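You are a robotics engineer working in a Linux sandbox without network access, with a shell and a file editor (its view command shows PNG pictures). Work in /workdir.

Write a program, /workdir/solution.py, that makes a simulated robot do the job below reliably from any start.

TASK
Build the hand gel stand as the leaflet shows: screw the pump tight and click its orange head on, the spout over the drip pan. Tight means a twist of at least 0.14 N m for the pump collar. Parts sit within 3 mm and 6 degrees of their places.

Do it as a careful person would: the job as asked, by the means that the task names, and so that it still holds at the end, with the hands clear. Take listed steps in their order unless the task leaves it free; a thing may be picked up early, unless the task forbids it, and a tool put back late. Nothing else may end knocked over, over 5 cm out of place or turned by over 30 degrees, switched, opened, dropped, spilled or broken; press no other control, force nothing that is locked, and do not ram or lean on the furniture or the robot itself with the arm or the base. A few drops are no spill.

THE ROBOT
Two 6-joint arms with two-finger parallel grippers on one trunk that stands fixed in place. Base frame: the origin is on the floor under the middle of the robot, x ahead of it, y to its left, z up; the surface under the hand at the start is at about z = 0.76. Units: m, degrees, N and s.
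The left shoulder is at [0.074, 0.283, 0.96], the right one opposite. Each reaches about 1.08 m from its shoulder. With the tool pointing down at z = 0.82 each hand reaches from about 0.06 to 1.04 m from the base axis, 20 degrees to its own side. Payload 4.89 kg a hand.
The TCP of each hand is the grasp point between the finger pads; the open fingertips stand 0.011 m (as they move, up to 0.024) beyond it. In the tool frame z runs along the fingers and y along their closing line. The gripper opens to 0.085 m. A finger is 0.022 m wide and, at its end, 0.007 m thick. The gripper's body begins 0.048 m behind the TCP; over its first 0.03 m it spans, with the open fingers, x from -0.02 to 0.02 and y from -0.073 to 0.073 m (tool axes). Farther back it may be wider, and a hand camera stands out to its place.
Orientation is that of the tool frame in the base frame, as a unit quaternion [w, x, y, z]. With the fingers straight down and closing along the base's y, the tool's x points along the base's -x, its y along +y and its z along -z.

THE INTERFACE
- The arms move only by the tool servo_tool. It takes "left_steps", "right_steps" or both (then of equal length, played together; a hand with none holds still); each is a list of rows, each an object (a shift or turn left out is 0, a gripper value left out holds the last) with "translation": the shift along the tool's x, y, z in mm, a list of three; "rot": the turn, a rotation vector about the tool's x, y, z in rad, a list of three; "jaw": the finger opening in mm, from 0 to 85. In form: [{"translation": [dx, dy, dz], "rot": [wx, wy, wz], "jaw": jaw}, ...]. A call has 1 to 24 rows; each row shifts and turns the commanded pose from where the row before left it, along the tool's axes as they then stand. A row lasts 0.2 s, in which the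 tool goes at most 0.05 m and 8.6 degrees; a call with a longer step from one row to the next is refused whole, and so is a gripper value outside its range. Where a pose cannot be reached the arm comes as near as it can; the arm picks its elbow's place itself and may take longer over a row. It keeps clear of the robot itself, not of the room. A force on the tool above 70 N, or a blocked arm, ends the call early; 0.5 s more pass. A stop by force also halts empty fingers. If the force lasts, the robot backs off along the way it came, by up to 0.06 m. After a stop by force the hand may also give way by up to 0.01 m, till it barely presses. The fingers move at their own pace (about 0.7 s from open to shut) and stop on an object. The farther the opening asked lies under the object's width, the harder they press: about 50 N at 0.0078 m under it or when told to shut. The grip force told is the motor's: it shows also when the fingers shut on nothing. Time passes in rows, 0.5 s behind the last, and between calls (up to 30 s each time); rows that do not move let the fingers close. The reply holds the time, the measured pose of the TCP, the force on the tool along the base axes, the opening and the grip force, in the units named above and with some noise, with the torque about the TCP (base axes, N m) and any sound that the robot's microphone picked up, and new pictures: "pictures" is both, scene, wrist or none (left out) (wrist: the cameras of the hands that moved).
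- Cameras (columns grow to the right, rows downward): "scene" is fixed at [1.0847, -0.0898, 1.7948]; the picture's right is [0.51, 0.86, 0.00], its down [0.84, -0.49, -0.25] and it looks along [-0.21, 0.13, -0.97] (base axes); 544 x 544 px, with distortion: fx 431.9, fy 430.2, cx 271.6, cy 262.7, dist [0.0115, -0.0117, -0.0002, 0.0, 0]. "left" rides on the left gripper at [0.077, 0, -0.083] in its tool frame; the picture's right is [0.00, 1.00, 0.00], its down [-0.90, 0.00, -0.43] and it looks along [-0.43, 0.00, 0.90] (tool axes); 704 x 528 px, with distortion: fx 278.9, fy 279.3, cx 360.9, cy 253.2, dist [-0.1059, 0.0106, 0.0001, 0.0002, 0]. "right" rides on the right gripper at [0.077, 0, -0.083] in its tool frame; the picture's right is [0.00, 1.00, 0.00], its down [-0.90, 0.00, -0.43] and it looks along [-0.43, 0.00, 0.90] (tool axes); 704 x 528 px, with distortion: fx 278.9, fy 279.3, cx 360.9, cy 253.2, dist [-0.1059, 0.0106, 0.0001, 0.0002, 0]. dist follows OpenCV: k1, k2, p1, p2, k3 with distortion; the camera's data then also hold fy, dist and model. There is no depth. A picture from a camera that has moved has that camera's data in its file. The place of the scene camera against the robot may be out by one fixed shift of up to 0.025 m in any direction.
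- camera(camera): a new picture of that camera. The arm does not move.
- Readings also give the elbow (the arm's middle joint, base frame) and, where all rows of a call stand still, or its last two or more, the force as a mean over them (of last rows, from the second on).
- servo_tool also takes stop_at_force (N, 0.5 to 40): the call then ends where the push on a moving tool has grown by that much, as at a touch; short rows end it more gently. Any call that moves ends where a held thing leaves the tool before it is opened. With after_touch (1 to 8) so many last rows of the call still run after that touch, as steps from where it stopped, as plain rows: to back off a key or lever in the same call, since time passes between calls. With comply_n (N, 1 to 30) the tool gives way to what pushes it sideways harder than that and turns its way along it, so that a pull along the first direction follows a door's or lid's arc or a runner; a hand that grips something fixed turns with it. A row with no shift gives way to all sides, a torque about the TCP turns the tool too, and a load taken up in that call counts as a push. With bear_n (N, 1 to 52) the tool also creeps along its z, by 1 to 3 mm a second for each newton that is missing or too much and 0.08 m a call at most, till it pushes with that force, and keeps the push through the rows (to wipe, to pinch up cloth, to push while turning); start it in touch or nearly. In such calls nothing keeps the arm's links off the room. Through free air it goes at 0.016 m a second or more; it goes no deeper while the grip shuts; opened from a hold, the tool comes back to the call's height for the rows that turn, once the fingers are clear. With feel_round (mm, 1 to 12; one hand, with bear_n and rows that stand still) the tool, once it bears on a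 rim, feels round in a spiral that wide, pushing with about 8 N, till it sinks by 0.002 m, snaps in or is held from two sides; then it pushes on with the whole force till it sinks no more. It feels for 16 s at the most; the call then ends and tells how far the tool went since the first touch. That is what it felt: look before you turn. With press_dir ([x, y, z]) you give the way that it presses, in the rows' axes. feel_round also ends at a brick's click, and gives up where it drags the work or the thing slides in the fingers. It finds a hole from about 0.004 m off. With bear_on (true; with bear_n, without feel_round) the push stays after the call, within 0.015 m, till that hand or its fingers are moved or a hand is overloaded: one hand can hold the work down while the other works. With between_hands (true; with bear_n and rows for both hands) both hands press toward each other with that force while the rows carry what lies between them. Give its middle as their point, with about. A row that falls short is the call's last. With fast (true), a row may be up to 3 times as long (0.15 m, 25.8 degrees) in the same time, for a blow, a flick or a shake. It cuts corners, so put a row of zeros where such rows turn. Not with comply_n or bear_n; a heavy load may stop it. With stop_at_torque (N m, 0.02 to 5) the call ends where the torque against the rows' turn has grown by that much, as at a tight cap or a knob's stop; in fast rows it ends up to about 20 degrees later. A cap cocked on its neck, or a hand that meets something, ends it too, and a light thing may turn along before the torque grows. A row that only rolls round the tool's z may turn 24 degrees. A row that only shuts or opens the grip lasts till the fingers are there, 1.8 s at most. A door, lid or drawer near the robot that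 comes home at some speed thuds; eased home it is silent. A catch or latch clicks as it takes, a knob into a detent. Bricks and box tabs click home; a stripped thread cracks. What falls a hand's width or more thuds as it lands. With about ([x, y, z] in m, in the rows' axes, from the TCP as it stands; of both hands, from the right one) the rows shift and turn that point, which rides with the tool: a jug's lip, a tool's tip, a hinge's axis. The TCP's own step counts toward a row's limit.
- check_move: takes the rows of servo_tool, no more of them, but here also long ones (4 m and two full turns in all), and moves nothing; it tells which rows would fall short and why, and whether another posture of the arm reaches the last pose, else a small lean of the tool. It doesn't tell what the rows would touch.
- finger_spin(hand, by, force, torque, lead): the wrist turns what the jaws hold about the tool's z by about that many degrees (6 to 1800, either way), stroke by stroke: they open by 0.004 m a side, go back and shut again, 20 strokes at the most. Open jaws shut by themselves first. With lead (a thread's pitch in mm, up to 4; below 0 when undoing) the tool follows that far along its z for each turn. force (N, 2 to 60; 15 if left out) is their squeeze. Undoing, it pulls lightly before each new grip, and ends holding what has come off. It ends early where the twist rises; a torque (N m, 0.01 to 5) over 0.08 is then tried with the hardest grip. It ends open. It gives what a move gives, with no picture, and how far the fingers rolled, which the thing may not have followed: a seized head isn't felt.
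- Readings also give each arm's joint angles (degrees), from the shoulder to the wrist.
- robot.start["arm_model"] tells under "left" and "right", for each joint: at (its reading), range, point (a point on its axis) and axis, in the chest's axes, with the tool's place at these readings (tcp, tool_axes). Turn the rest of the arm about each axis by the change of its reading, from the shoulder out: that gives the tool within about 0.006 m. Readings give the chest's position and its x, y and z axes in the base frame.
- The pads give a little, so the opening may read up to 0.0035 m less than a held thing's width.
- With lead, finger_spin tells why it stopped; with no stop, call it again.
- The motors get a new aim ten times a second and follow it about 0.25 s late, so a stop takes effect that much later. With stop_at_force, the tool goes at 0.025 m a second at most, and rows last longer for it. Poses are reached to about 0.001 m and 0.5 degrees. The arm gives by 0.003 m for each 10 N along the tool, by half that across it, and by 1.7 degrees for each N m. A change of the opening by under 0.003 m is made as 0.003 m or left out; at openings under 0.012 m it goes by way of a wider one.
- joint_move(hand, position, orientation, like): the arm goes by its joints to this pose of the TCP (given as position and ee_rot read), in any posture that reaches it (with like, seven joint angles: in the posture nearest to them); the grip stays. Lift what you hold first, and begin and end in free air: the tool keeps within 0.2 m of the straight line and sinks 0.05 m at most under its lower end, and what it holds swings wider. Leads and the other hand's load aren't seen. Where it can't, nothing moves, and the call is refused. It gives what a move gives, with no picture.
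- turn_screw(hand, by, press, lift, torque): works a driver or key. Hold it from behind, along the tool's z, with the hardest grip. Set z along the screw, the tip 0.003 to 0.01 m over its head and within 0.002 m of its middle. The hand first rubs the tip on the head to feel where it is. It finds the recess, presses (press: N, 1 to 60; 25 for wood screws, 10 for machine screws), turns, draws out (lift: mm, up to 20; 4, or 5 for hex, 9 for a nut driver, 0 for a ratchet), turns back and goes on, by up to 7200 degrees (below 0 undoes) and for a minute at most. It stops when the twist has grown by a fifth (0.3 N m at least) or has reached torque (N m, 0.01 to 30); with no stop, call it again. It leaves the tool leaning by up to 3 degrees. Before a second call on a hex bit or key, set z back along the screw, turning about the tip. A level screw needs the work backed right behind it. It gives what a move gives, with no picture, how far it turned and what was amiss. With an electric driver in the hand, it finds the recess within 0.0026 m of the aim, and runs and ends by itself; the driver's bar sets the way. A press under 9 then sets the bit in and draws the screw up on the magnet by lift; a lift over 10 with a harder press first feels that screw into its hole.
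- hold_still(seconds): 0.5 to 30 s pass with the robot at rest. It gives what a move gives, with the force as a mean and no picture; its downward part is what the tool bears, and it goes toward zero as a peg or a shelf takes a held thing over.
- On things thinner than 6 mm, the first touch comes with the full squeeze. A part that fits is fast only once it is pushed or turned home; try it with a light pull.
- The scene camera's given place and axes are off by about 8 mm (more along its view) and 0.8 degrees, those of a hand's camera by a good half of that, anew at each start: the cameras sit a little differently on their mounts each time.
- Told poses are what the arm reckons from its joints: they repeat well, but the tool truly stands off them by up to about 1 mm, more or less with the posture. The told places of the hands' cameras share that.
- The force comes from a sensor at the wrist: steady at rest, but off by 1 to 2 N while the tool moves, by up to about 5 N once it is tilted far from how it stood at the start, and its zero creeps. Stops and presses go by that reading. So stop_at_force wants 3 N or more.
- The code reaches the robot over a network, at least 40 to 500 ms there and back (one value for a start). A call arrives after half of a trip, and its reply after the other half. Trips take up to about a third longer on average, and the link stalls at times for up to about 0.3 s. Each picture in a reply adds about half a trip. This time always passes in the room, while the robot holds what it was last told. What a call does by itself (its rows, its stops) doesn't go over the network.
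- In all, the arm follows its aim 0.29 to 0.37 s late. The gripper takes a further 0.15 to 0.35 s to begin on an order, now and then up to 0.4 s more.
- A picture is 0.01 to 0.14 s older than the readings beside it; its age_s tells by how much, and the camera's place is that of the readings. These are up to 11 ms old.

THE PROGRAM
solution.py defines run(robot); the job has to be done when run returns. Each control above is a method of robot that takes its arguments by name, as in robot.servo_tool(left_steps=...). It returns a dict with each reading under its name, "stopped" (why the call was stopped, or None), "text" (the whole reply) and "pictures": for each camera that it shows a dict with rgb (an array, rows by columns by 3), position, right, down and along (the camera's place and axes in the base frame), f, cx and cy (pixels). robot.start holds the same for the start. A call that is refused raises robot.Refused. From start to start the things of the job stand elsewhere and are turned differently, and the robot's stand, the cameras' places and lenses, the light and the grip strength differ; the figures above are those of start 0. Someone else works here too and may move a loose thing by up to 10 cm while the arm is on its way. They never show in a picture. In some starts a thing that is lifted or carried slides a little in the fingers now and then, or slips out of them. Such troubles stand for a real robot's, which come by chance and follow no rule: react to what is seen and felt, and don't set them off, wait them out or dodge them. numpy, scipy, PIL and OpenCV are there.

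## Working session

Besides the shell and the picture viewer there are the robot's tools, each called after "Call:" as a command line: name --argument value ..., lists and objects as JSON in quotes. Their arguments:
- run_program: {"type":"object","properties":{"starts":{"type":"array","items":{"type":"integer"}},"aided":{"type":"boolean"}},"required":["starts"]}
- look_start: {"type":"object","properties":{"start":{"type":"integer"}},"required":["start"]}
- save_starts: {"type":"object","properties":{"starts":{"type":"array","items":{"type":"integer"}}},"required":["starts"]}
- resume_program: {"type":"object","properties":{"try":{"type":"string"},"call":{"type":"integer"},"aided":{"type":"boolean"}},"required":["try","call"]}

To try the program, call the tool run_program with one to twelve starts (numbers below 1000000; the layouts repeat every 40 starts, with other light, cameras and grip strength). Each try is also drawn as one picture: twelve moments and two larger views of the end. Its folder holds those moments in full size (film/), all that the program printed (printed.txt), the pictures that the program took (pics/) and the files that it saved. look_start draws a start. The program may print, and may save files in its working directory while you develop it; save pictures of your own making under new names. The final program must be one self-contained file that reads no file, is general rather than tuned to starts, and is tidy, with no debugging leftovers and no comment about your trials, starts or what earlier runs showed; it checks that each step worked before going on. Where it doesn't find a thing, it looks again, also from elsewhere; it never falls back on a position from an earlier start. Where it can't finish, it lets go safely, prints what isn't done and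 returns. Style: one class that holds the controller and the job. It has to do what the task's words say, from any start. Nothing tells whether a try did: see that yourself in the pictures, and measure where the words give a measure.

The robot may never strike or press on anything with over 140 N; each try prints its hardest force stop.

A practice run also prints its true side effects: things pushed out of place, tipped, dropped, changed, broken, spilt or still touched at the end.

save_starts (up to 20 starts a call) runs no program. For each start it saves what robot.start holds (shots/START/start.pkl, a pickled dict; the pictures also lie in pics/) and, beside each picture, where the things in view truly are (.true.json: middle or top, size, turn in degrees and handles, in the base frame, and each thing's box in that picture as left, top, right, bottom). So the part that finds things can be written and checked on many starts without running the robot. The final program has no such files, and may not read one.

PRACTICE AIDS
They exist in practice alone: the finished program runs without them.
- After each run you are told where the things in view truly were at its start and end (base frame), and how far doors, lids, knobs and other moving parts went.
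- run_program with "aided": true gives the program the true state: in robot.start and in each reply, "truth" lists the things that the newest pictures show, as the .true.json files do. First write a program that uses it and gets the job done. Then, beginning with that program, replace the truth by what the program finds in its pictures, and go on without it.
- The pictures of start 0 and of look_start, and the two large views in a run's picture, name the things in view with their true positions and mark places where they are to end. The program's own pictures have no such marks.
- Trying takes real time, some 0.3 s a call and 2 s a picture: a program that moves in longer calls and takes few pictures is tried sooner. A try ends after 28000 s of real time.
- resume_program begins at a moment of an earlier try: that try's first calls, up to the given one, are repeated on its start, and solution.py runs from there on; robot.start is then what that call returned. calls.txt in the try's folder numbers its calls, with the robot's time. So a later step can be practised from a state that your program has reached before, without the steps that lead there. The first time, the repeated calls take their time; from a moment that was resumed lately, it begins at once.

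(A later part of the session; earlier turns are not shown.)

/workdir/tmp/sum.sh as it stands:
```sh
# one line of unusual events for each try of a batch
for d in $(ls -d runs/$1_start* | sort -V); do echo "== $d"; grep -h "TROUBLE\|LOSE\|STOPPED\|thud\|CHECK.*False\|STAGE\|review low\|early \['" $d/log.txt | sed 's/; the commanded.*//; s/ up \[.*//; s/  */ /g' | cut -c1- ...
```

```bash
cd /workdir; bash tmp/sum.sh 053 130 40 | sed -n 1,120p
```

```text
== runs/053_start102
[94 269] review low ['post 0.61/126', 'pump 0.31/148']
[123 332] LOSE pump [737. 99.7 787.1] err[22.8 5.7 -0.8]
[123 332] review low ['pump 0.14/471']
[194 521] review low ['bottle 0.59/127']
[197 532] leg sleeve left STAGE [583.1 264.8 784.1]
[254 691] leg bottle right STAGE [ 571.6 -152.2 794.5]
[298 804] LOSE ring [ 650.4 -311.4 770.7] err[-50.4 3.9 -0.6]
[336 910] leg pump right STAGE [ 643.8 -248.6 787.5]
  pecks:
== runs/053_start109
[302 819] leg pump right STAGE [ 654. -414.7 787.1]
  pecks: post x2 pump x2
== runs/053_start115
[108 298] STOPPED stopped in row 5 (left hand): the held thing left the tool
[108 298] TROUBLE the grid is not in the hand ['install', 'insert', 'line_up', 'photograph', 'travel', 'follow']
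[108 298] LOSE grid [762.5 170.1 941.2] err[-40.3 15.1 169.8]
[149 412] STOPPED stopped in row 12 (left hand): the held thing left the tool
[149 412] TROUBLE the grid is not in the hand ['install', 'insert', 'lower', 'lower', 'line', 'follow']
[329 857] leg pump right STAGE [ 626.3 -298.6 787.3]
[354 919] STOPPED stopped in row 4 (right hand): the held thing left the tool
[354 919] TROUBLE the pump is not in the hand ['install', 'insert', 'line_up', 'photograph', 'travel', 'follow']
[354 919] LOSE pump [ 636.1 -261.4 854.1] err[-100.9 4.1 62.7]
[385 1047] leg sign right STAGE [ 593. -279.1 770.5]
[396 1072] TROUBLE room had to be made for the pump ['install', 'pick']
[400 1082] review low ['sign 0.55/700']
  pecks: post x2 sign x5
== runs/053_start116
[97 264] STOPPED stopped in row 10 (left hand): the held thing left the tool
[97 264] TROUBLE the grid is not in the hand ['install', 'insert', 'line_up', 'photograph', 'travel', 'follow']
[97 264] LOSE grid [636.2 113.6 855.5] err[ -5.8 -39.5 84.8]
[342 860] leg pump right STAGE [ 606.5 -268.4 787. ]
[470 1203] STOPPED stopped in row 8 (left hand): the held thing left the tool
[470 1203] TROUBLE the head is not in the hand ['install', 'pick', 'line', 'follow']
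[470 1203] LOSE head [ 513.2 -125.2 809.1] err[29.3 14.3 46.4]
[498 1273] leg head right STAGE [ 605.3 -191.2 770.2]
  pecks: post x2
== runs/053_start121
[86 264] TROUBLE room had to be made for the pan ['install', 'pick']
[97 298] leg pan left STAGE [839.9 305. 770.8]
[103 314] STOPPED stopped in row 18 (left hand): the held thing left the tool
[103 314] TROUBLE the pan is not in the hand ['install', 'put_down', 'travel', 'follow']
[103 314] LOSE pan [840.3 305.2 815.8] err[ 1.3 0.3 44.9]
[162 460] leg grid right STAGE [ 739.7 -265. 770.7]
[180 503] LOSE pump [ 692.1 -110.8 787.9] err[-10. 4.1 0.9]
[180 503] review low ['pump 0.15/451']
[292 761] LOSE post [ 740.7 -264.2 770.9] err[-5.9 -0.2 -0.1]
[306 821] review low ['cradle 0.50/281']
[310 846] LOSE post [ 587.4 -149.8 775.4] err[-199.3 -68.4 -5.3]
[386 1112] review low ['sleeve 0.25/120']
[395 1160] LOSE sleeve [ 793.1 -172.4 770. ] err[-139.8 25.6 13. ]
[395 1160] review low ['cradle 0.50/641', 'sleeve 0.10/298']
[399 1176] leg pump right STAGE [ 753.4 -278.8 787.6]
[410 1203] TROUBLE room had to be made for the post ['put_aside', 'pick']
[410 1203] TROUBLE room had to be made for the post ['put_aside', 'pick', 'make_room', 'slide_leaflet', 'slide_leaflet', 'put_asid
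[410 1203] TROUBLE room had to be made for the post ['install', 'pick', 'make_room', 'slide_leaflet', 'slide_leaflet', 'put_aside'
[414 1212] review low ['pump 0.61/193']
[422 1246] review low ['cradle 0.45/144']
[425 1257] leg bottle left STAGE [839.9 267. 770.8]
[436 1283] TROUBLE room had to be made for the post ['install', 'pick']
[447 1318] review low ['pump 0.55/219']
[450 1325] leg cradle right STAGE [ 805.2 -151. 770.7]
[460 1346] TROUBLE room had to be made for the post ['install', 'pick']
[472 1395] LOSE cradle [ 805.1 -151.3 790.7] err[-4.7 0.3 7.1]
[472 1395] review low ['cradle 0.34/222']
[488 1477] review low ['pump 0.59/214']
[491 1485] leg cradle right STAGE [ 805.2 -151. 770.7]
[501 1505] TROUBLE room had to be made for the post ['put_aside', 'pick']
[501 1505] TROUBLE room had to be made for the post ['put_aside', 'pick', 'make_room', 'slide_leaflet', 'slide_leaflet', 'put_asid
[501 1505] TROUBLE room had to be made for the post ['install', 'pick', 'make_room', 'slide_leaflet', 'slide_leaflet', 'put_aside'
[508 1523] review low ['cradle 0.40/190']
[524 1572] leg cradle left STAGE [ 839.7 -116.5 770.7]
[534 1595] TROUBLE room had to be made for the post ['install', 'pick']
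[542 1616] LOSE post [ 584. -154.2 766.7] err[-202.1 -73.9 -14.6]
[584 1727] LOSE cradle [ 839. -117.1 791.2] err[-2.8 -2.6 7.9]
[584 1727] review low ['cradle 0.25/249']
[616 1832] LOSE post [ 585.3 -153.6 771.8] err[-200.7 -73.2 -9.3]
[656 1936] LOSE post [ 583.6 -153.8 771.7] err[-202.3 -73.4 -9.1]
  pecks: post x14
== runs/053_start122
[62 181] review low ['head 0.44/337']
[62 181] early ['head']
[66 202] LOSE head [ 970.6 -164. 763.4] err[ 3.1 -0.4 2.3]
[94 283] leg head right STAGE [ 672.5 -277.8 771.1]
[133 370] CHECK pan False [ 1.1 0.7 177.4]
[141 395] LOSE pump [658.2 -25.5 788.8] err[-15.3 12.6 1. ]
[141 395] review low ['pump 0.16/288']
[243 623] LOSE cradle [ 792.6 -240.1 771.3] err[39.7 53.3 0.2]
[270 698] review low ['bottle 0.60/234']
[342 879] review low ['pump 0.55/134']
[412 1054] leg pump left STAGE [857. 197.5 787.3]
  pecks: pan x2 post x2
== runs/053_start123
[59 189] review low ['grid 0.53/416']
[160 448] review low ['pump 0.43/147']
[261 720] review low ['pump 0.45/261']
[300 831] leg pump right STAGE [ 693.5 -198.5 787.5]
  pecks:
== runs/053_start124
[296 795] leg pump left STAGE [656.9 202.5 787.6]
  pecks:
== runs/053_start125
[59 178] review low ['grid 0.54/658']
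[94 263] review low ['pump 0.35/108']
[125 335] review low ['pump 0.20/106']
[228 597] LOSE pump [ 782.3 -107.6 787.8] err[20. -4.7 -0.2]
[228 597] review low ['pump 0.22/411']
[294 758] leg pump right STAGE [607.5 153. 787.9]
  pecks:
== runs/053_start126
[64 191] review low ['sleeve 0.61/171']
[69 208] review low ['grid 0.58/650', 'pump 0.60/111']
[76 224] STOPPED stopped in row 9 (right hand): the held thing left the tool
[76 224] TROUBLE the pan is not in the hand ['install', 'pick', 'line', 'follow']
[76 224] LOSE pan [518.5 33.1 810.9] err[ 2.2 2.2 45. ]
[144 385] HEARD thud
[144 385] STOPPED stopped in row 15 (left hand): the held thing left the tool
[144 385] TROUBLE the grid is not in the hand ['install', 'insert', 'line_up', 'photograph', 'travel', 'follow']
[144 385] LOSE grid [720. 0.4 975.4] err[-19.2 -68. 204.7]
[252 631] STOPPED stopped in row 5 (right hand): the held thing left the tool
```

```bash
cd /workdir && awk '{s=$1; gsub(/\[/,"",s); if (s+0>=196 && s+0<=1100) print}' runs/053_start121/log.txt | cut -c1-170 | grep -v "review low\|^\[[0-9 ]*\] *look" | head -190
```

```text
[196 539]   hold grid gap 4.9/39 | 0.49/728 [-0.1  0.3  0.1  0.1  0.1 -0. ] | 0.45/730 [ 0.8 -0.6 -0.2 -2.2  0.8  1.9] | 0.62/770 [ 1.   0.3  2.4 -0.3 -0.7 -0.1] err[ 0.5
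[196 539]   measure 3 | foot 0.77/907 [-0.  -0.2 -0.1] err[-0.3 -0.4 -0.1] | pan 0.78/1099 [ 1.2  0.8  1.6 -0.4 -0.2 -0.2] err[0.9 0.5 1.2]
[201 553]   lower grid aside [0. 0.] h 3.4 off [-0.7 -0.3] F [-0.3 -0.9  1.5] stop
[203 558] MARK grid
[209 569]   measure 2 | foot 0.86/749 [-0.1  0.1 -0.1] err[-0.4 -0.4  0.2] | grid 0.66/2106 [ 0.1  0.8 -0.1 -0.1  0.2 -0.3] err[-0.2 -0.6 -0.2]
[209 569] CHECK grid True [ 0.8 -0.1  0.4]
[209 569] MARK post
[218 596]   locate post right 0.79/682 [ 744.3 -129.1  770.7] moved 0.8 tilt 0.0 err[-0.7  1.  -0.3]
[222 607]   leg post right final w 19.8 cost 10 tilt 0>0 last 0.74/139 all 0.79 [ 0.3 -0.3 -0.1 -0.1 -0.  -0. ]
[227 617]   hold post gap 20.0/20 | 0.71/164 [-0.1  0.2 -0.1 -0.3 -0.1  0.1] | 0.88/175 [-2.   0.7 -0.3  0.2  2.2  0.3] err[-1.8 -0.1  0.3]
[231 622]   hold post gap 20.0/21 | 0.79/175 [-0.   0.1  0.   0.2  0.2  0.1] | 0.86/170 [ 1.   0.2  0.1  0.1 -2.   0. ] err[-2.5  0.3 -0.3]
[231 622]   measure 2 | foot 0.84/379 [0.6 0.7 0.1] err[0.1 0.4 0.3]
[233 625]   hold post gap 20.0/20 | 0.87/178 [0.3 0.  0.1 0.  0.8 0.2] | 0.87/178 [0.5 0.  0.1 0.  0.8 0.2] err[-3.1  0.4 -0.7]
[233 625]   measure 3 | foot 0.84/610 [0.1 0.1 0. ] err[0.2 0.6 0.4]
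[235 630]   lower post aside [0. 0.] h 18.8 off [-0.5  0.1] F [-0.7 -0.8  0.6] stop
[239 638]   lower post aside [-1.1 -0. ] h 18.9 off [-1.4  0.8] F [ 0.2 -1.1 -0.3] stop
[242 644]   lower post aside [ 0.  -1.1] h 18.7 off [-0.5 -0.8] F [-0.2 -0.4 -0.6] stop
[245 651]   lower post aside [-0.   1.1] h 18.9 off [-0.5  1. ] F [-0.2 -0.8  0.3] stop
[248 657]   lower post aside [1.1 0. ] h 18.9 off [1.6 0.3] F [-0.1 -0.7 -0.2] stop
[252 666]   lower post aside [-1.1 -1.1] h 18.8 off [-1.2 -1. ] F [-0.1 -0.3 -0.1] stop
[255 672]   lower post aside [-1.1  1.1] h 18.6 off [-1.4  1. ] F [ 0.  -0.6  0.3] stop
[258 679]   lower post aside [ 1.1 -1.1] h 18.8 off [ 0.8 -0.4] F [-0.4 -0.8 -0.5] stop
[261 686]   lower post aside [1.1 1.1] h 19.0 off [1.3 1.1] F [ 0.3 -0.6 -0.3] stop
[265 695]   lower post aside [-2.2 -0. ] h 18.7 off [-2.7 -0.2] F [ 0.4 -0.8 -0.1] stop
[268 702]   lower post aside [ 0.  -2.2] h 18.8 off [-0.2 -1.8] F [ 0.  -0.8 -0.6] stop
[271 708]   lower post aside [-0.   2.2] h 19.1 off [0.3 2.3] F [ 0.3 -0.7 -0.2] stop
[274 715]   lower post aside [2.2 0. ] h 18.9 off [2.5 0.5] F [-0.3 -0.9 -0.2] stop
[279 725]   hold post gap 20.0/20 | 0.81/175 [ 0.1  0.1  0.   0.  -0.8  0.1] | 0.79/170 [ 0.5  0.2 -0.4 -0.  -2.7 -0.3] err[-2.3 -0.3 -0.8]
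[283 736] MARK post
[292 761] LOSE post [ 740.7 -264.2  770.9] err[-5.9 -0.2 -0.1]
[292 761]   recognise post False 0.15
[292 761] FOUND post [ 612.9 -334.3  783.2] err[-148.    23.2  -90.1]
[298 788]   locate post left 0.50/584 [ 586.5 -150.6  771.1] moved 174.9 tilt 90.3 err[-151.2   18.7  -95.5]
[298 788] SLIDE 90
[298 788] MARK aside post
[306 821]   locate post right 0.67/557 [ 587.4 -149.8  775.4] moved 5.3 tilt 89.8 err[-199.3  -68.4   -5.3]
[306 821] SLIDE 90
[306 821] MARK aside post
[310 846] LOSE post [ 587.4 -149.8  775.4] err[-199.3  -68.4   -5.3]
[310 846]   recognise post False 0.39
[318 876]   recognise post False 0.00
[360 987]   recognise post True 0.17
[360 987] FOUND post [ 587.8 -149.5  776.1] err[-199.1  -68.2   -5.1]
[365 996]   locate post right 0.64/595 [ 602.4 -342.5  770. ] moved 6.5 tilt 89.8 err[-200.5  -71.8  -10.7]
[365 996] SLIDE 90
[365 996] MARK aside post
[369 1014]   locate post right 0.65/579 [ 602.  -342.9  770.5] moved 0.9 tilt 89.7 err[-200.7  -72.3  -10. ]
[369 1014] SLIDE 90
[369 1014] MARK aside post
[374 1039]   locate post right 0.10/352 [ 584.3 -153.   771.2] moved 2.3 tilt 88.8 err[-201.1  -71.5   -7.9]
[374 1039] SLIDE 90
[374 1039] MARK aside post
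[378 1063]   locate post right 0.46/332 [ 601.  -343.7  771.6] moved 2.4 tilt 90.0 err[-202.1  -73.    -9.4]
[378 1063] SLIDE 90
[378 1063] MARK aside post
[382 1086]   locate post right 0.47/328 [ 584.4 -153.7  771.6] moved 0.8 tilt 90.0 err[-202.5  -72.4   -9.4]
[382 1086] SLIDE 90
[382 1086] MARK aside post
[386 1112]   locate post right 0.60/671 [ 600.8 -155.5  785.9] moved 10.0 tilt 95.6 err[-194.   -74.1   -4.4]
[386 1112] SLIDE 135
[386 1112] MARK aside post
[391 1137]   locate post right 0.87/396 [ 585.5 -166.6  760.7] moved 20.8 tilt 90.0 err[-201.5  -85.2  -20.3]
[391 1137] MARK aside pump
[395 1160] LOSE sleeve [ 793.1 -172.4  770. ] err[-139.8   25.6   13. ]
[395 1160]   recognise sleeve False 0.11
[395 1160] FOUND sleeve [ 925.6 -224.8  784.1] err[ 0.6  0.  -1.2]
[395 1160]   locate pump right 0.71/570 [ 702.4 -115.3  787.5] moved 0.4 tilt 89.9 err[ 0.1 -0.3  0.5]
[399 1176]   leg pump right STAGE [ 753.4 -278.8  787.6] up [1. 0. 0.] w 5.0 cost 23 tilt 5>0 last 0.83/195 all 0.75 [-0.  -0.3  0.2  0.1  0.3 -0. ]
[404 1186]   hold pump gap 4.9/39 | 0.83/76 [-0.   0.4  0.  -0.2 -0.6  0.1] | 0.82/78 [-0.2  0.3  0.6 -0.4 -1.   0.1] err[-0.3  0.3  0.6]
[406 1192]   hold pump gap 4.9/39 | 0.83/92 [ 0.1  0.2  0.2 -0.1  0.8 -0.9] | 0.81/89 [-0.5  0.2  0.7 -0.2  1.1 -1. ] err[ 1.2  0.1 -0.2]
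[410 1203] TROUBLE room had to be made for the post ['put_aside', 'pick']
[410 1203] TROUBLE room had to be made for the post ['put_aside', 'pick', 'make_room', 'slide_leaflet', 'slide_leaflet', 'put_aside', 'put_aside', 'pick']
[410 1203] TROUBLE room had to be made for the post ['put_aside', 'pick', 'make_room', 'slide_leaflet', 'slide_leaflet', 'put_aside', 'put_aside', 'pick', 'make_room', 's
[410 1203] TROUBLE room had to be made for the post ['put_aside', 'pick', 'make_room', 'slide_leaflet', 'slide_leaflet', 'put_aside', 'put_aside', 'pick', 'make_room', 's
[410 1203] TROUBLE room had to be made for the post ['put_aside', 'pick', 'make_room', 'slide_leaflet', 'slide_leaflet', 'put_aside', 'put_aside', 'pick', 'make_room', 's
[410 1203] TROUBLE room had to be made for the post ['put_aside', 'pick', 'make_room', 'slide_leaflet', 'slide_leaflet', 'put_aside', 'put_aside', 'pick', 'make_room', 's
[410 1203] TROUBLE room had to be made for the post ['put_aside', 'pick', 'make_room', 'slide_leaflet', 'slide_leaflet', 'put_aside', 'put_aside', 'pick', 'make_room', 's
[410 1203] TROUBLE room had to be made for the post ['put_aside', 'pick', 'make_room', 'slide_leaflet', 'slide_leaflet', 'put_aside', 'put_aside', 'pick', 'make_room', 's
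[410 1203] TROUBLE room had to be made for the post ['install', 'pick', 'make_room', 'slide_leaflet', 'slide_leaflet', 'put_aside', 'put_aside', 'pick', 'make_room', 'sli
[410 1203] MARK post
[414 1212]   locate post right 0.93/472 [ 584.2 -158.1  762.4] moved 8.6 tilt 90.1 err[-202.7  -76.8  -18.7]
[414 1212] MARK aside bottle
[422 1246]   locate bottle left 0.70/1221 [850.1 169.7 770.8] moved 1.2 tilt 0.2 err[ 0.  -0.1 -0.2]
[425 1257]   leg bottle left STAGE [839.9 267.  770.8] up [0. 0. 1.] w 48.0 cost 19 tilt 0>0 last 0.68/450 all 0.71 [-0.   0.  -0.1 -0.1 -0.1  0.1]
[430 1268]   hold bottle gap 48.1/20 | 0.63/433 [-0.4  0.3 -0.   0.1  0.3  0.1] | 0.66/431 [-1.1  0.3  0.2  0.1  0.7  0.1] | 0.66/434 [-1.1  0.3  0.3  0.1  0.7  0. ] err[
[432 1271]   hold bottle gap 48.1/20 | 0.64/436 [-0.1  0.   0.1 -0.1  0.2 -0.1] | 0.64/433 [-0.5  0.   0.5 -0.1  0.2 -0.1] | 0.64/433 [-0.5  0.   0.5 -0.1  0.2 -0.1] err[
[436 1283] TROUBLE room had to be made for the post ['install', 'pick']
[436 1283] MARK post
[442 1299]   locate post right 0.92/462 [ 599.1 -346.7  763.5] moved 1.9 tilt 89.9 err[-203.9  -76.1  -17.4]
[442 1299] MARK aside cradle
[447 1318]   locate cradle right 0.87/1230 [ 879.  -118.9  770.8] moved 5.0 tilt 0.2 err[ 0.4  0.2 -0.5]
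[450 1325]   leg cradle right STAGE [ 805.2 -151.   770.7] up [0. 0. 1.] w 29.6 cost 20 tilt 0>0 last 0.86/588 all 0.86 [ 0.1 -0.1  0.1 -0.1  0.   0. ]
[455 1336]   hold cradle gap 30.0/20 | 0.86/423 [ 0.   0.7  0.  -0.  -0.2  0.6] | 0.86/423 [ 0.1  0.7 -0.  -0.  -0.2  0.6] err[ 0.5 -0.3  0.1]
[457 1338]   hold cradle gap 30.0/20 | 0.83/425 [ 0.   0.3 -0.1  0.1 -0.1  0.1] | 0.84/425 [ 0.2  0.3 -0.3  0.1 -0.1  0.1] err[0.7 0.9 0.2]
[460 1346] TROUBLE room had to be made for the post ['install', 'pick']
[460 1346] MARK post
[464 1356]   locate post right 0.83/567 [ 583.6 -156.8  763.1] moved 2.4 tilt 88.6 err[-202.5  -75.4  -15.6]
[464 1356] SLIDE 90
[464 1356] MARK aside post
[468 1374]   locate post right 0.49/594 [ 586.5 -154.1  770.2] moved 5.7 tilt 90.1 err[-200.5  -72.8  -10.9]
[468 1374] SLIDE 90
[468 1374] MARK aside post
[472 1395] LOSE cradle [ 805.1 -151.3  790.7] err[-4.7  0.3  7.1]
[472 1395]   recognise cradle False 0.40
[472 1395] FOUND cradle [ 816.4 -144.5  788.7] err[ 9.3  6.2 -3.6]
[472 1395]   locate post right 0.61/666 [ 599.1 -156.8  783.4] moved 8.1 tilt 94.9 err[-194.9  -75.4   -5.8]
[472 1395] SLIDE 135
[472 1395] MARK aside post
[476 1420]   locate post right 0.77/335 [ 585.1 -154.8  771.5] moved 8.4 tilt 90.3 err[-201.9  -73.5   -9.9]
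[476 1420] SLIDE 90
[476 1420] MARK aside post
[480 1441]   locate post right 0.61/673 [ 601.  -346.2  767.4] moved 10.2 tilt 84.2 err[-193.9  -75.7   -4.1]
[480 1441] SLIDE 135
[480 1441] MARK aside post
[484 1461]   locate post right 0.97/365 [ 584.3 -154.5  760.5] moved 18.9 tilt 90.0 err[-202.7  -73.2  -20.6]
[484 1461] MARK aside cradle
[488 1477]   locate cradle right 0.61/1220 [ 807.3 -151.   791.1] moved 10.8 tilt 14.0 err[ 0.3  0.6 -1.5]
[491 1485]   leg cradle right STAGE [ 805.2 -151.   770.7] up [0. 0. 1.] w 55.8 cost 25 tilt 5>15 last 0.85/630 all 0.87 [ 0.  -0.   0.8 -0.1  0.  -0. ]
[496 1496]   hold cradle gap 55.9/20 | 0.83/612 [-0.2  0.4 -0.2 -0.   0.3 -0.6] | 0.83/614 [-0.1  0.4 -0.5 -0.   0.3 -0.6] err[ 0.5 -0.4 -0.8]
[498 1498]   hold cradle gap 55.9/20 | 0.44/617 [-0.   0.2  0.1 -0.2 -0.1  0.2] | 0.79/654 [ 0.8  0.3  0.9  0.1 -3.3  0.3] err[ 0.5 -0.2 -0.1]
[501 1505] TROUBLE room had to be made for the post ['put_aside', 'pick']
[501 1505] TROUBLE room had to be made for the post ['put_aside', 'pick', 'make_room', 'slide_leaflet', 'slide_leaflet', 'put_aside', 'put_aside', 'pick']
[501 1505] TROUBLE room had to be made for the post ['put_aside', 'pick', 'make_room', 'slide_leaflet', 'slide_leaflet', 'put_aside', 'put_aside', 'pick', 'make_room', 's
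[501 1505] TROUBLE room had to be made for the post ['put_aside', 'pick', 'make_room', 'slide_leaflet', 'slide_leaflet', 'put_aside', 'put_aside', 'pick', 'make_room', 's
[501 1505] TROUBLE room had to be made for the post ['put_aside', 'pick', 'make_room', 'slide_leaflet', 'slide_leaflet', 'put_aside', 'put_aside', 'pick', 'make_room', 's
[501 1505] TROUBLE room had to be made for the post ['install', 'pick', 'make_room', 'slide_leaflet', 'slide_leaflet', 'put_aside', 'put_aside', 'pick', 'make_room', 'sli
[501 1505] MARK post
[508 1523]   locate post right 0.83/496 [ 583.9 -154.   766.2] moved 5.7 tilt 90.1 err[-202.2  -73.7  -14.9]
[508 1523] MARK aside cradle
[513 1540]   locate cradle right 0.80/1182 [ 805.6 -150.3  791.5] moved 8.8 tilt 14.3 err[-0.4 -0.2 -1.3]
[524 1572]   leg cradle left STAGE [ 839.7 -116.5  770.7] up [0. 0. 1.] w 29.6 cost 30 tilt 17>30 last 0.73/404 all 0.79 [-0.2 -0.6  0.7 -0.4  0.2 -0.2]
[529 1583]   hold cradle gap 30.0/20 | 0.70/249 [-0.3  0.1 -0.  -0.4  0.5 -0.1] | 0.70/249 [-1.   0.1  0.6 -0.4  0.5 -0.1] err[-0.5 -0.5 -1.2]
[531 1588]   hold cradle gap 30.0/20 | 0.75/252 [-0.2  0.3 -0.3 -0.3  0.  -0.2] | 0.75/253 [-0.1  0.3 -0.7 -0.3  0.  -0.2] err[ 0.6 -0.1  0. ]
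[534 1595] TROUBLE room had to be made for the post ['install', 'pick']
[534 1595] MARK post
[542 1616] LOSE post [ 584.  -154.2  766.7] err[-202.1  -73.9  -14.6]
[542 1616]   recognise post False 0.21
[544 1630]   recognise post False 0.00
[580 1721]   recognise post True 0.25
[580 1721] FOUND post [ 583.3 -154.2  765.4] err[-202.5  -73.9  -15.4]
[584 1727] LOSE cradle [ 839.  -117.1  791.2] err[-2.8 -2.6  7.9]
[584 1727]   recognise cradle False 0.13
[607 1786]   recognise cradle False 0.15
[607 1786] FOUND cradle [ 836.4 -113.4  787. ] err[-0.4 -0.1 -0.4]
[607 1786]   locate post right 0.83/589 [ 604.1 -343.1  770.8] moved 6.2 tilt 89.9 err[-197.9  -73.4  -10.1]
[607 1786] SLIDE 90
[607 1786] MARK aside post
[611 1809]   locate post right 0.47/333 [ 585.3 -153.6  771.8] moved 3.0 tilt 90.1 err[-200.7  -73.2   -9.3]
[611 1809] SLIDE 90
[611 1809] MARK aside post
[616 1832] LOSE post [ 585.3 -153.6  771.8] err[-200.7  -73.2   -9.3]
[616 1832]   recognise post False 0.25
[618 1845]   recognise post False 0.00
[651 1923]   recognise post True 0.18
[651 1923] FOUND post [ 583.6 -153.8  771.7] err[-202.3  -73.4   -9.1]
[656 1936] LOSE post [ 583.6 -153.8  771.7] err[-202.3  -73.4   -9.1]
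[656 1936]   recognise post False 0.25
[662 1961]   recognise post False 0.00
[662 1961] FOUND post [ 737.3 -456.   780.4] err[-137.7 -232.2   -9.4]
[669 1982] LOSE post [ 737.3 -456.   780.4] err[-137.7 -232.2   -9.4]
[669 1982]   recognise post False 0.40
[669 1982] FOUND post [ 397.  -386.9  813.5] err[-307.8 -187.8   10.5]
[669 1982] TROUBLE the post does not show well enough ['put_aside', 'pick', 'locate', 'locate']
[669 1982] TROUBLE the post does not show well enough ['put_aside', 'pick', 'make_room', 'slide_leaflet', 'slide_leaflet', 'put_aside', 'put_aside', 'pick', 'locate', 'lo
[669 1982] TROUBLE the post does not show well enough ['install', 'pick', 'make_room', 'slide_leaflet', 'slide_leaflet', 'put_aside', 'put_aside', 'pick', 'make_room', 's
[669 1982] MARK post
[673 2000] LOSE post [ 575.4 -338.6  769.6] err[-307.8 -187.8   10.5]
[673 2000]   recognise post False 0.00
[692 2058]   recognise post False 0.00
[728 2154]   recognise post False 0.20
[728 2154] FOUND post [823.2 -84.1 780.4] err[ 0.8  0.2 -0.5]
[733 2172]   locate post right 0.87/812 [822.7 -84.7 780.5] moved 360.8 tilt 89.9 err[ 0.2 -0.3 -0.3]
[737 2183]   leg post right STAGE [839.8 153.  770.7] up [0. 0. 1.] w 19.8 cost 33 tilt 37>52 last 0.94/259 all 0.89 [-0.3  0.1 -0.1 -0.   0.  -0.1]
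[742 2194]   hold post gap 20.0/19 | 0.86/268 [-0.3 -0.2 -0.1 -0.2  0.   0.3] | 0.87/273 [-1.6 -0.2 -0.1 -0.2  0.6  0.3] err[ 0.4 -0.  -0.7]
[746 2205]   hold post gap 20.0/20 | 0.69/272 [-0.2  0.1 -0.1 -0.3  0.5  0.1] | 0.71/288 [-6.8  0.4 -0.2 -0.5  4.2 -0.2] err[0.2 0.  0. ]
[750 2217] MARK post
[759 2241]   locate post left 0.66/787 [838.9 156.1 770.9] moved 0.5 tilt 1.3 err[-0.2 -0.1 -0.1]
[763 2252] LOSE post [838.9 156.1 770.9] err[-0.2 -0.1 -0.1]
[763 2252]   recognise post False 0.18
[765 2266]   recognise post False 0.00
[801 2351]   recognise post True 0.18
[801 2351] FOUND post [838.8 154.1 770.7] err[-0.2  0.1 -0.3]
[801 2351] TROUBLE the post has been moved ['install', 'pick']
[801 2351] MARK post
[809 2373]   locate post left 0.66/814 [838.9 153.9 770.7] moved 0.1 tilt 0.1 err[-0.1  0.1 -0.3]
[813 2383]   leg post left final w 19.8 cost 14 tilt 0>0 last 0.73/149 all 0.70 [ 0.5 -0.5 -0.2 -0.2 -0.1 -0.1]
[818 2394]   hold post gap 20.0/20 | 0.79/166 [-0.2  0.4 -0.1  0.   0.   0.1] | 0.80/165 [-0.5  0.4 -0.2  0.1  0.1  0.2] err[-0.5 -0.1 -0.6]
[823 2402]   hold post gap 20.0/20 | 0.80/175 [ 0.4  0.2  0.2  0.2 -0.3 -0.3] | 0.72/149 [-2.6 -0.1  0.3 -0.   1.  -0.4] err[ 0.4  0.  -0.5]
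[823 2402]   measure 2 | foot 0.73/412 [-0.6 -1.3 -0.3] err[-0.4 -1.1  0.4]
[825 2404]   hold post gap 20.0/20 | 0.72/173 [ 0.   0.1 -0.   0.1  0.1 -0.2] | 0.72/149 [-2.9 -0.2 -0.1 -0.5  1.4 -0.3] err[-0.2 -0.1 -1. ]
```

View /workdir/runs/053_start121/film.png

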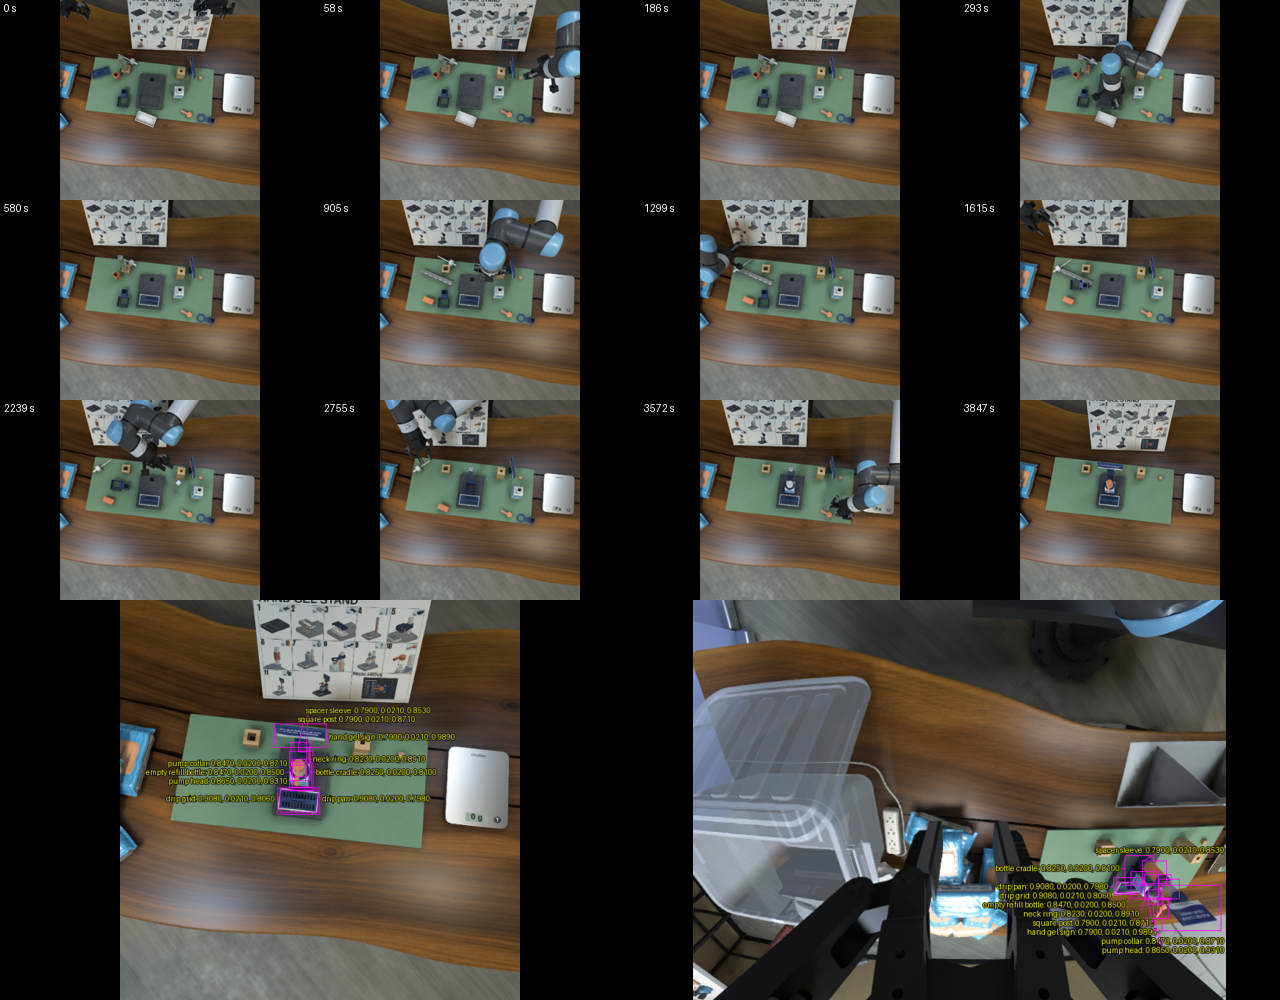

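```bash
cd /workdir && grep -n "PECKS\|SLIDES\|NUDGES\|HOLDER" src/a_model.py src/b_arm.py src/m_move.py | head; grep -n "'post'" src/a_model.py; awk '$1+0>=276 && $1+0<=286' runs/053_start121/moves.txt | cut -c1-200 | head -20; head -3 runs/053_start121/moves.txt | cut -c1-200; cat tmp/v1.py; ls runs/053_start121/views | wc -l; grep -n "SLIDE\|slide" runs/053_start121/log.txt | head -5
```

```text
src/a_model.py:287:HOLDER = pose((-95, -150, 11))
src/m_move.py:9:PECKS = sorted(lattice(*[np.arange(-2, 3) * 1.1] * 2, 0), key=norm)[:13]
src/m_move.py:10:NUDGES = pose(lattice((-2.5, 0, 2.5), (-2.5, 0, 2.5), 0))
src/m_move.py:11:SLIDES = lattice((-7, 0, 7), 0, (0, 6, 12), 0, (-10, 0, 10), 0)
192:    'post': make_shape([block(9.6, 9.6, (0, 190), GREY)]),
258:    'post': part((0, 0, 5), [('foot', 19)], symmetries(4, 190), [Z, X],
260:    'cradle': part((0, 0, 24.4), [('post', 171), ('foot', 0)], symmetries(1, 29.5), [Z, (0.29, 0.96, 0)],
263:    'sleeve': part((0, 0, 54.2), [('post', 141), ('foot', 0)], symmetries(4, 55.9), [Z, X],
268:    'ring': part((0, 0, 110.8), [('post', 85), ('bottle', 23)], symmetries(1),
281:    'sign': part((0, 0, 173.6), [('post', 22)], symmetries(2), [Z, (0.98, 0, -0.19), (0, 0.54, 0.84)],
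285:PLAINEST_FIRST = ('cradle', 'sign', 'bottle', 'grid', 'ring', 'pan', 'pump', 'sleeve', 'head', 'post')
276 719.7 r 9 line insert [791.6  20.  988.5] gap 20.0/20 F [-0.1 -0.9 -1.8] M 0.12 -0.03 -0.02  
277 723.6 r 14 travel put_down [ 740.1 -266.3  988.5] gap 20.0/20 F [ 0.3 -0.9 -1.6] M 0.13 -0.01 0.01  
278 725.2 r 4 line settle [ 739.1 -265.4  990.1] gap 20.0/20 F [-0.1 -1.1 -1.3] M 0.16 -0.05 0.00  
280 729.7 r 17 line put_down [ 738.3 -265.5  950.3] gap 20.0/20 F [-0.2 -0.8 -1.1] M 0.13 -0.05 0.00  
281 732.1 r 16 line put_down [ 738.3 -265.3  944.8] gap 20.0/20 F [-0.3 -1.  -0.2] M 0.13 -0.04 0.02 stopped in row 9 (right hand): the force on the tool changed by as much as was asked; the commanded
282 733.9 r 3 set_jaw let_go [ 738.3 -265.3  944.8] gap 32.4/0 F [-0.2 -0.8 -0.6] M 0.12 -0.06 0.02  
283 736.4 r 9 line back_out [ 736.8 -266.1  994.3] gap 32.4/0 F [-0.  -1.1 -1.2] M 0.12 -0.06 0.00  
284 740.8 r 16 travel park [ 402.  -562.9 1198.6] gap 32.1/0 F [-0.4 -0.8 -1.1] M 0.12 0.00 -0.01  
285 742.3 r 4 line settle [ 399.6 -559.9 1200.8] gap 32.4/0 F [ 0.1 -0.9 -1.4] M 0.11 0.01 -0.01  
286 748.8 l 24 travel photograph [ 750.6 -146.6  996. ] gap 16.7/0 F [-0.1 -1.  -3.2] M -0.15 0.10 0.02  
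1 1.9 l 6 line find_bench [ 593.7  241.8 1186.3] gap 85.0/0 F [-0.3 -0.1 -0.2] M -0.01 -0.03 0.02  
2 4.1 r 7 line find_bench [ 608.  -332.2 1101.2] gap 85.0/0 F [-0.2 -0.3  0. ] M 0.05 0.02 -0.01  
3 7.0 r 11 travel park [ 399.8 -560.2 1200.3] gap 85.0/0 F [-0.5 -0.4 -0. ] M 0.05 0.02 0.00  
exec(open('/workdir/tmp/u1.py').read())
run,a,b=sys.argv[1],int(sys.argv[2]),int(sys.argv[3])
ns=[n for n in sorted(int(f[:-4]) for f in os.listdir(run+'/views')) if a<=n<=b][:6]
ims=[]
for n in ns:
    v=view(run,n); im=cv2.resize(v.image[...,::-1].copy(),(470,352)); cv2.putText(im,str(n),(5,20),0,.7,(0,0,255),2); ims.append(im)
while len(ims)%3: ims.append(ims[0]*0)
cv2.imwrite('tmp/o.png',np.vstack([np.hstack(ims[k:k+3]) for k in range(0,len(ims),3)]))
359
7:[66 204] SLIDE -225
81:[298 788] SLIDE 90
85:[306 821] SLIDE 90
93:[365 996] SLIDE 90
96:[369 1014] SLIDE 90
```

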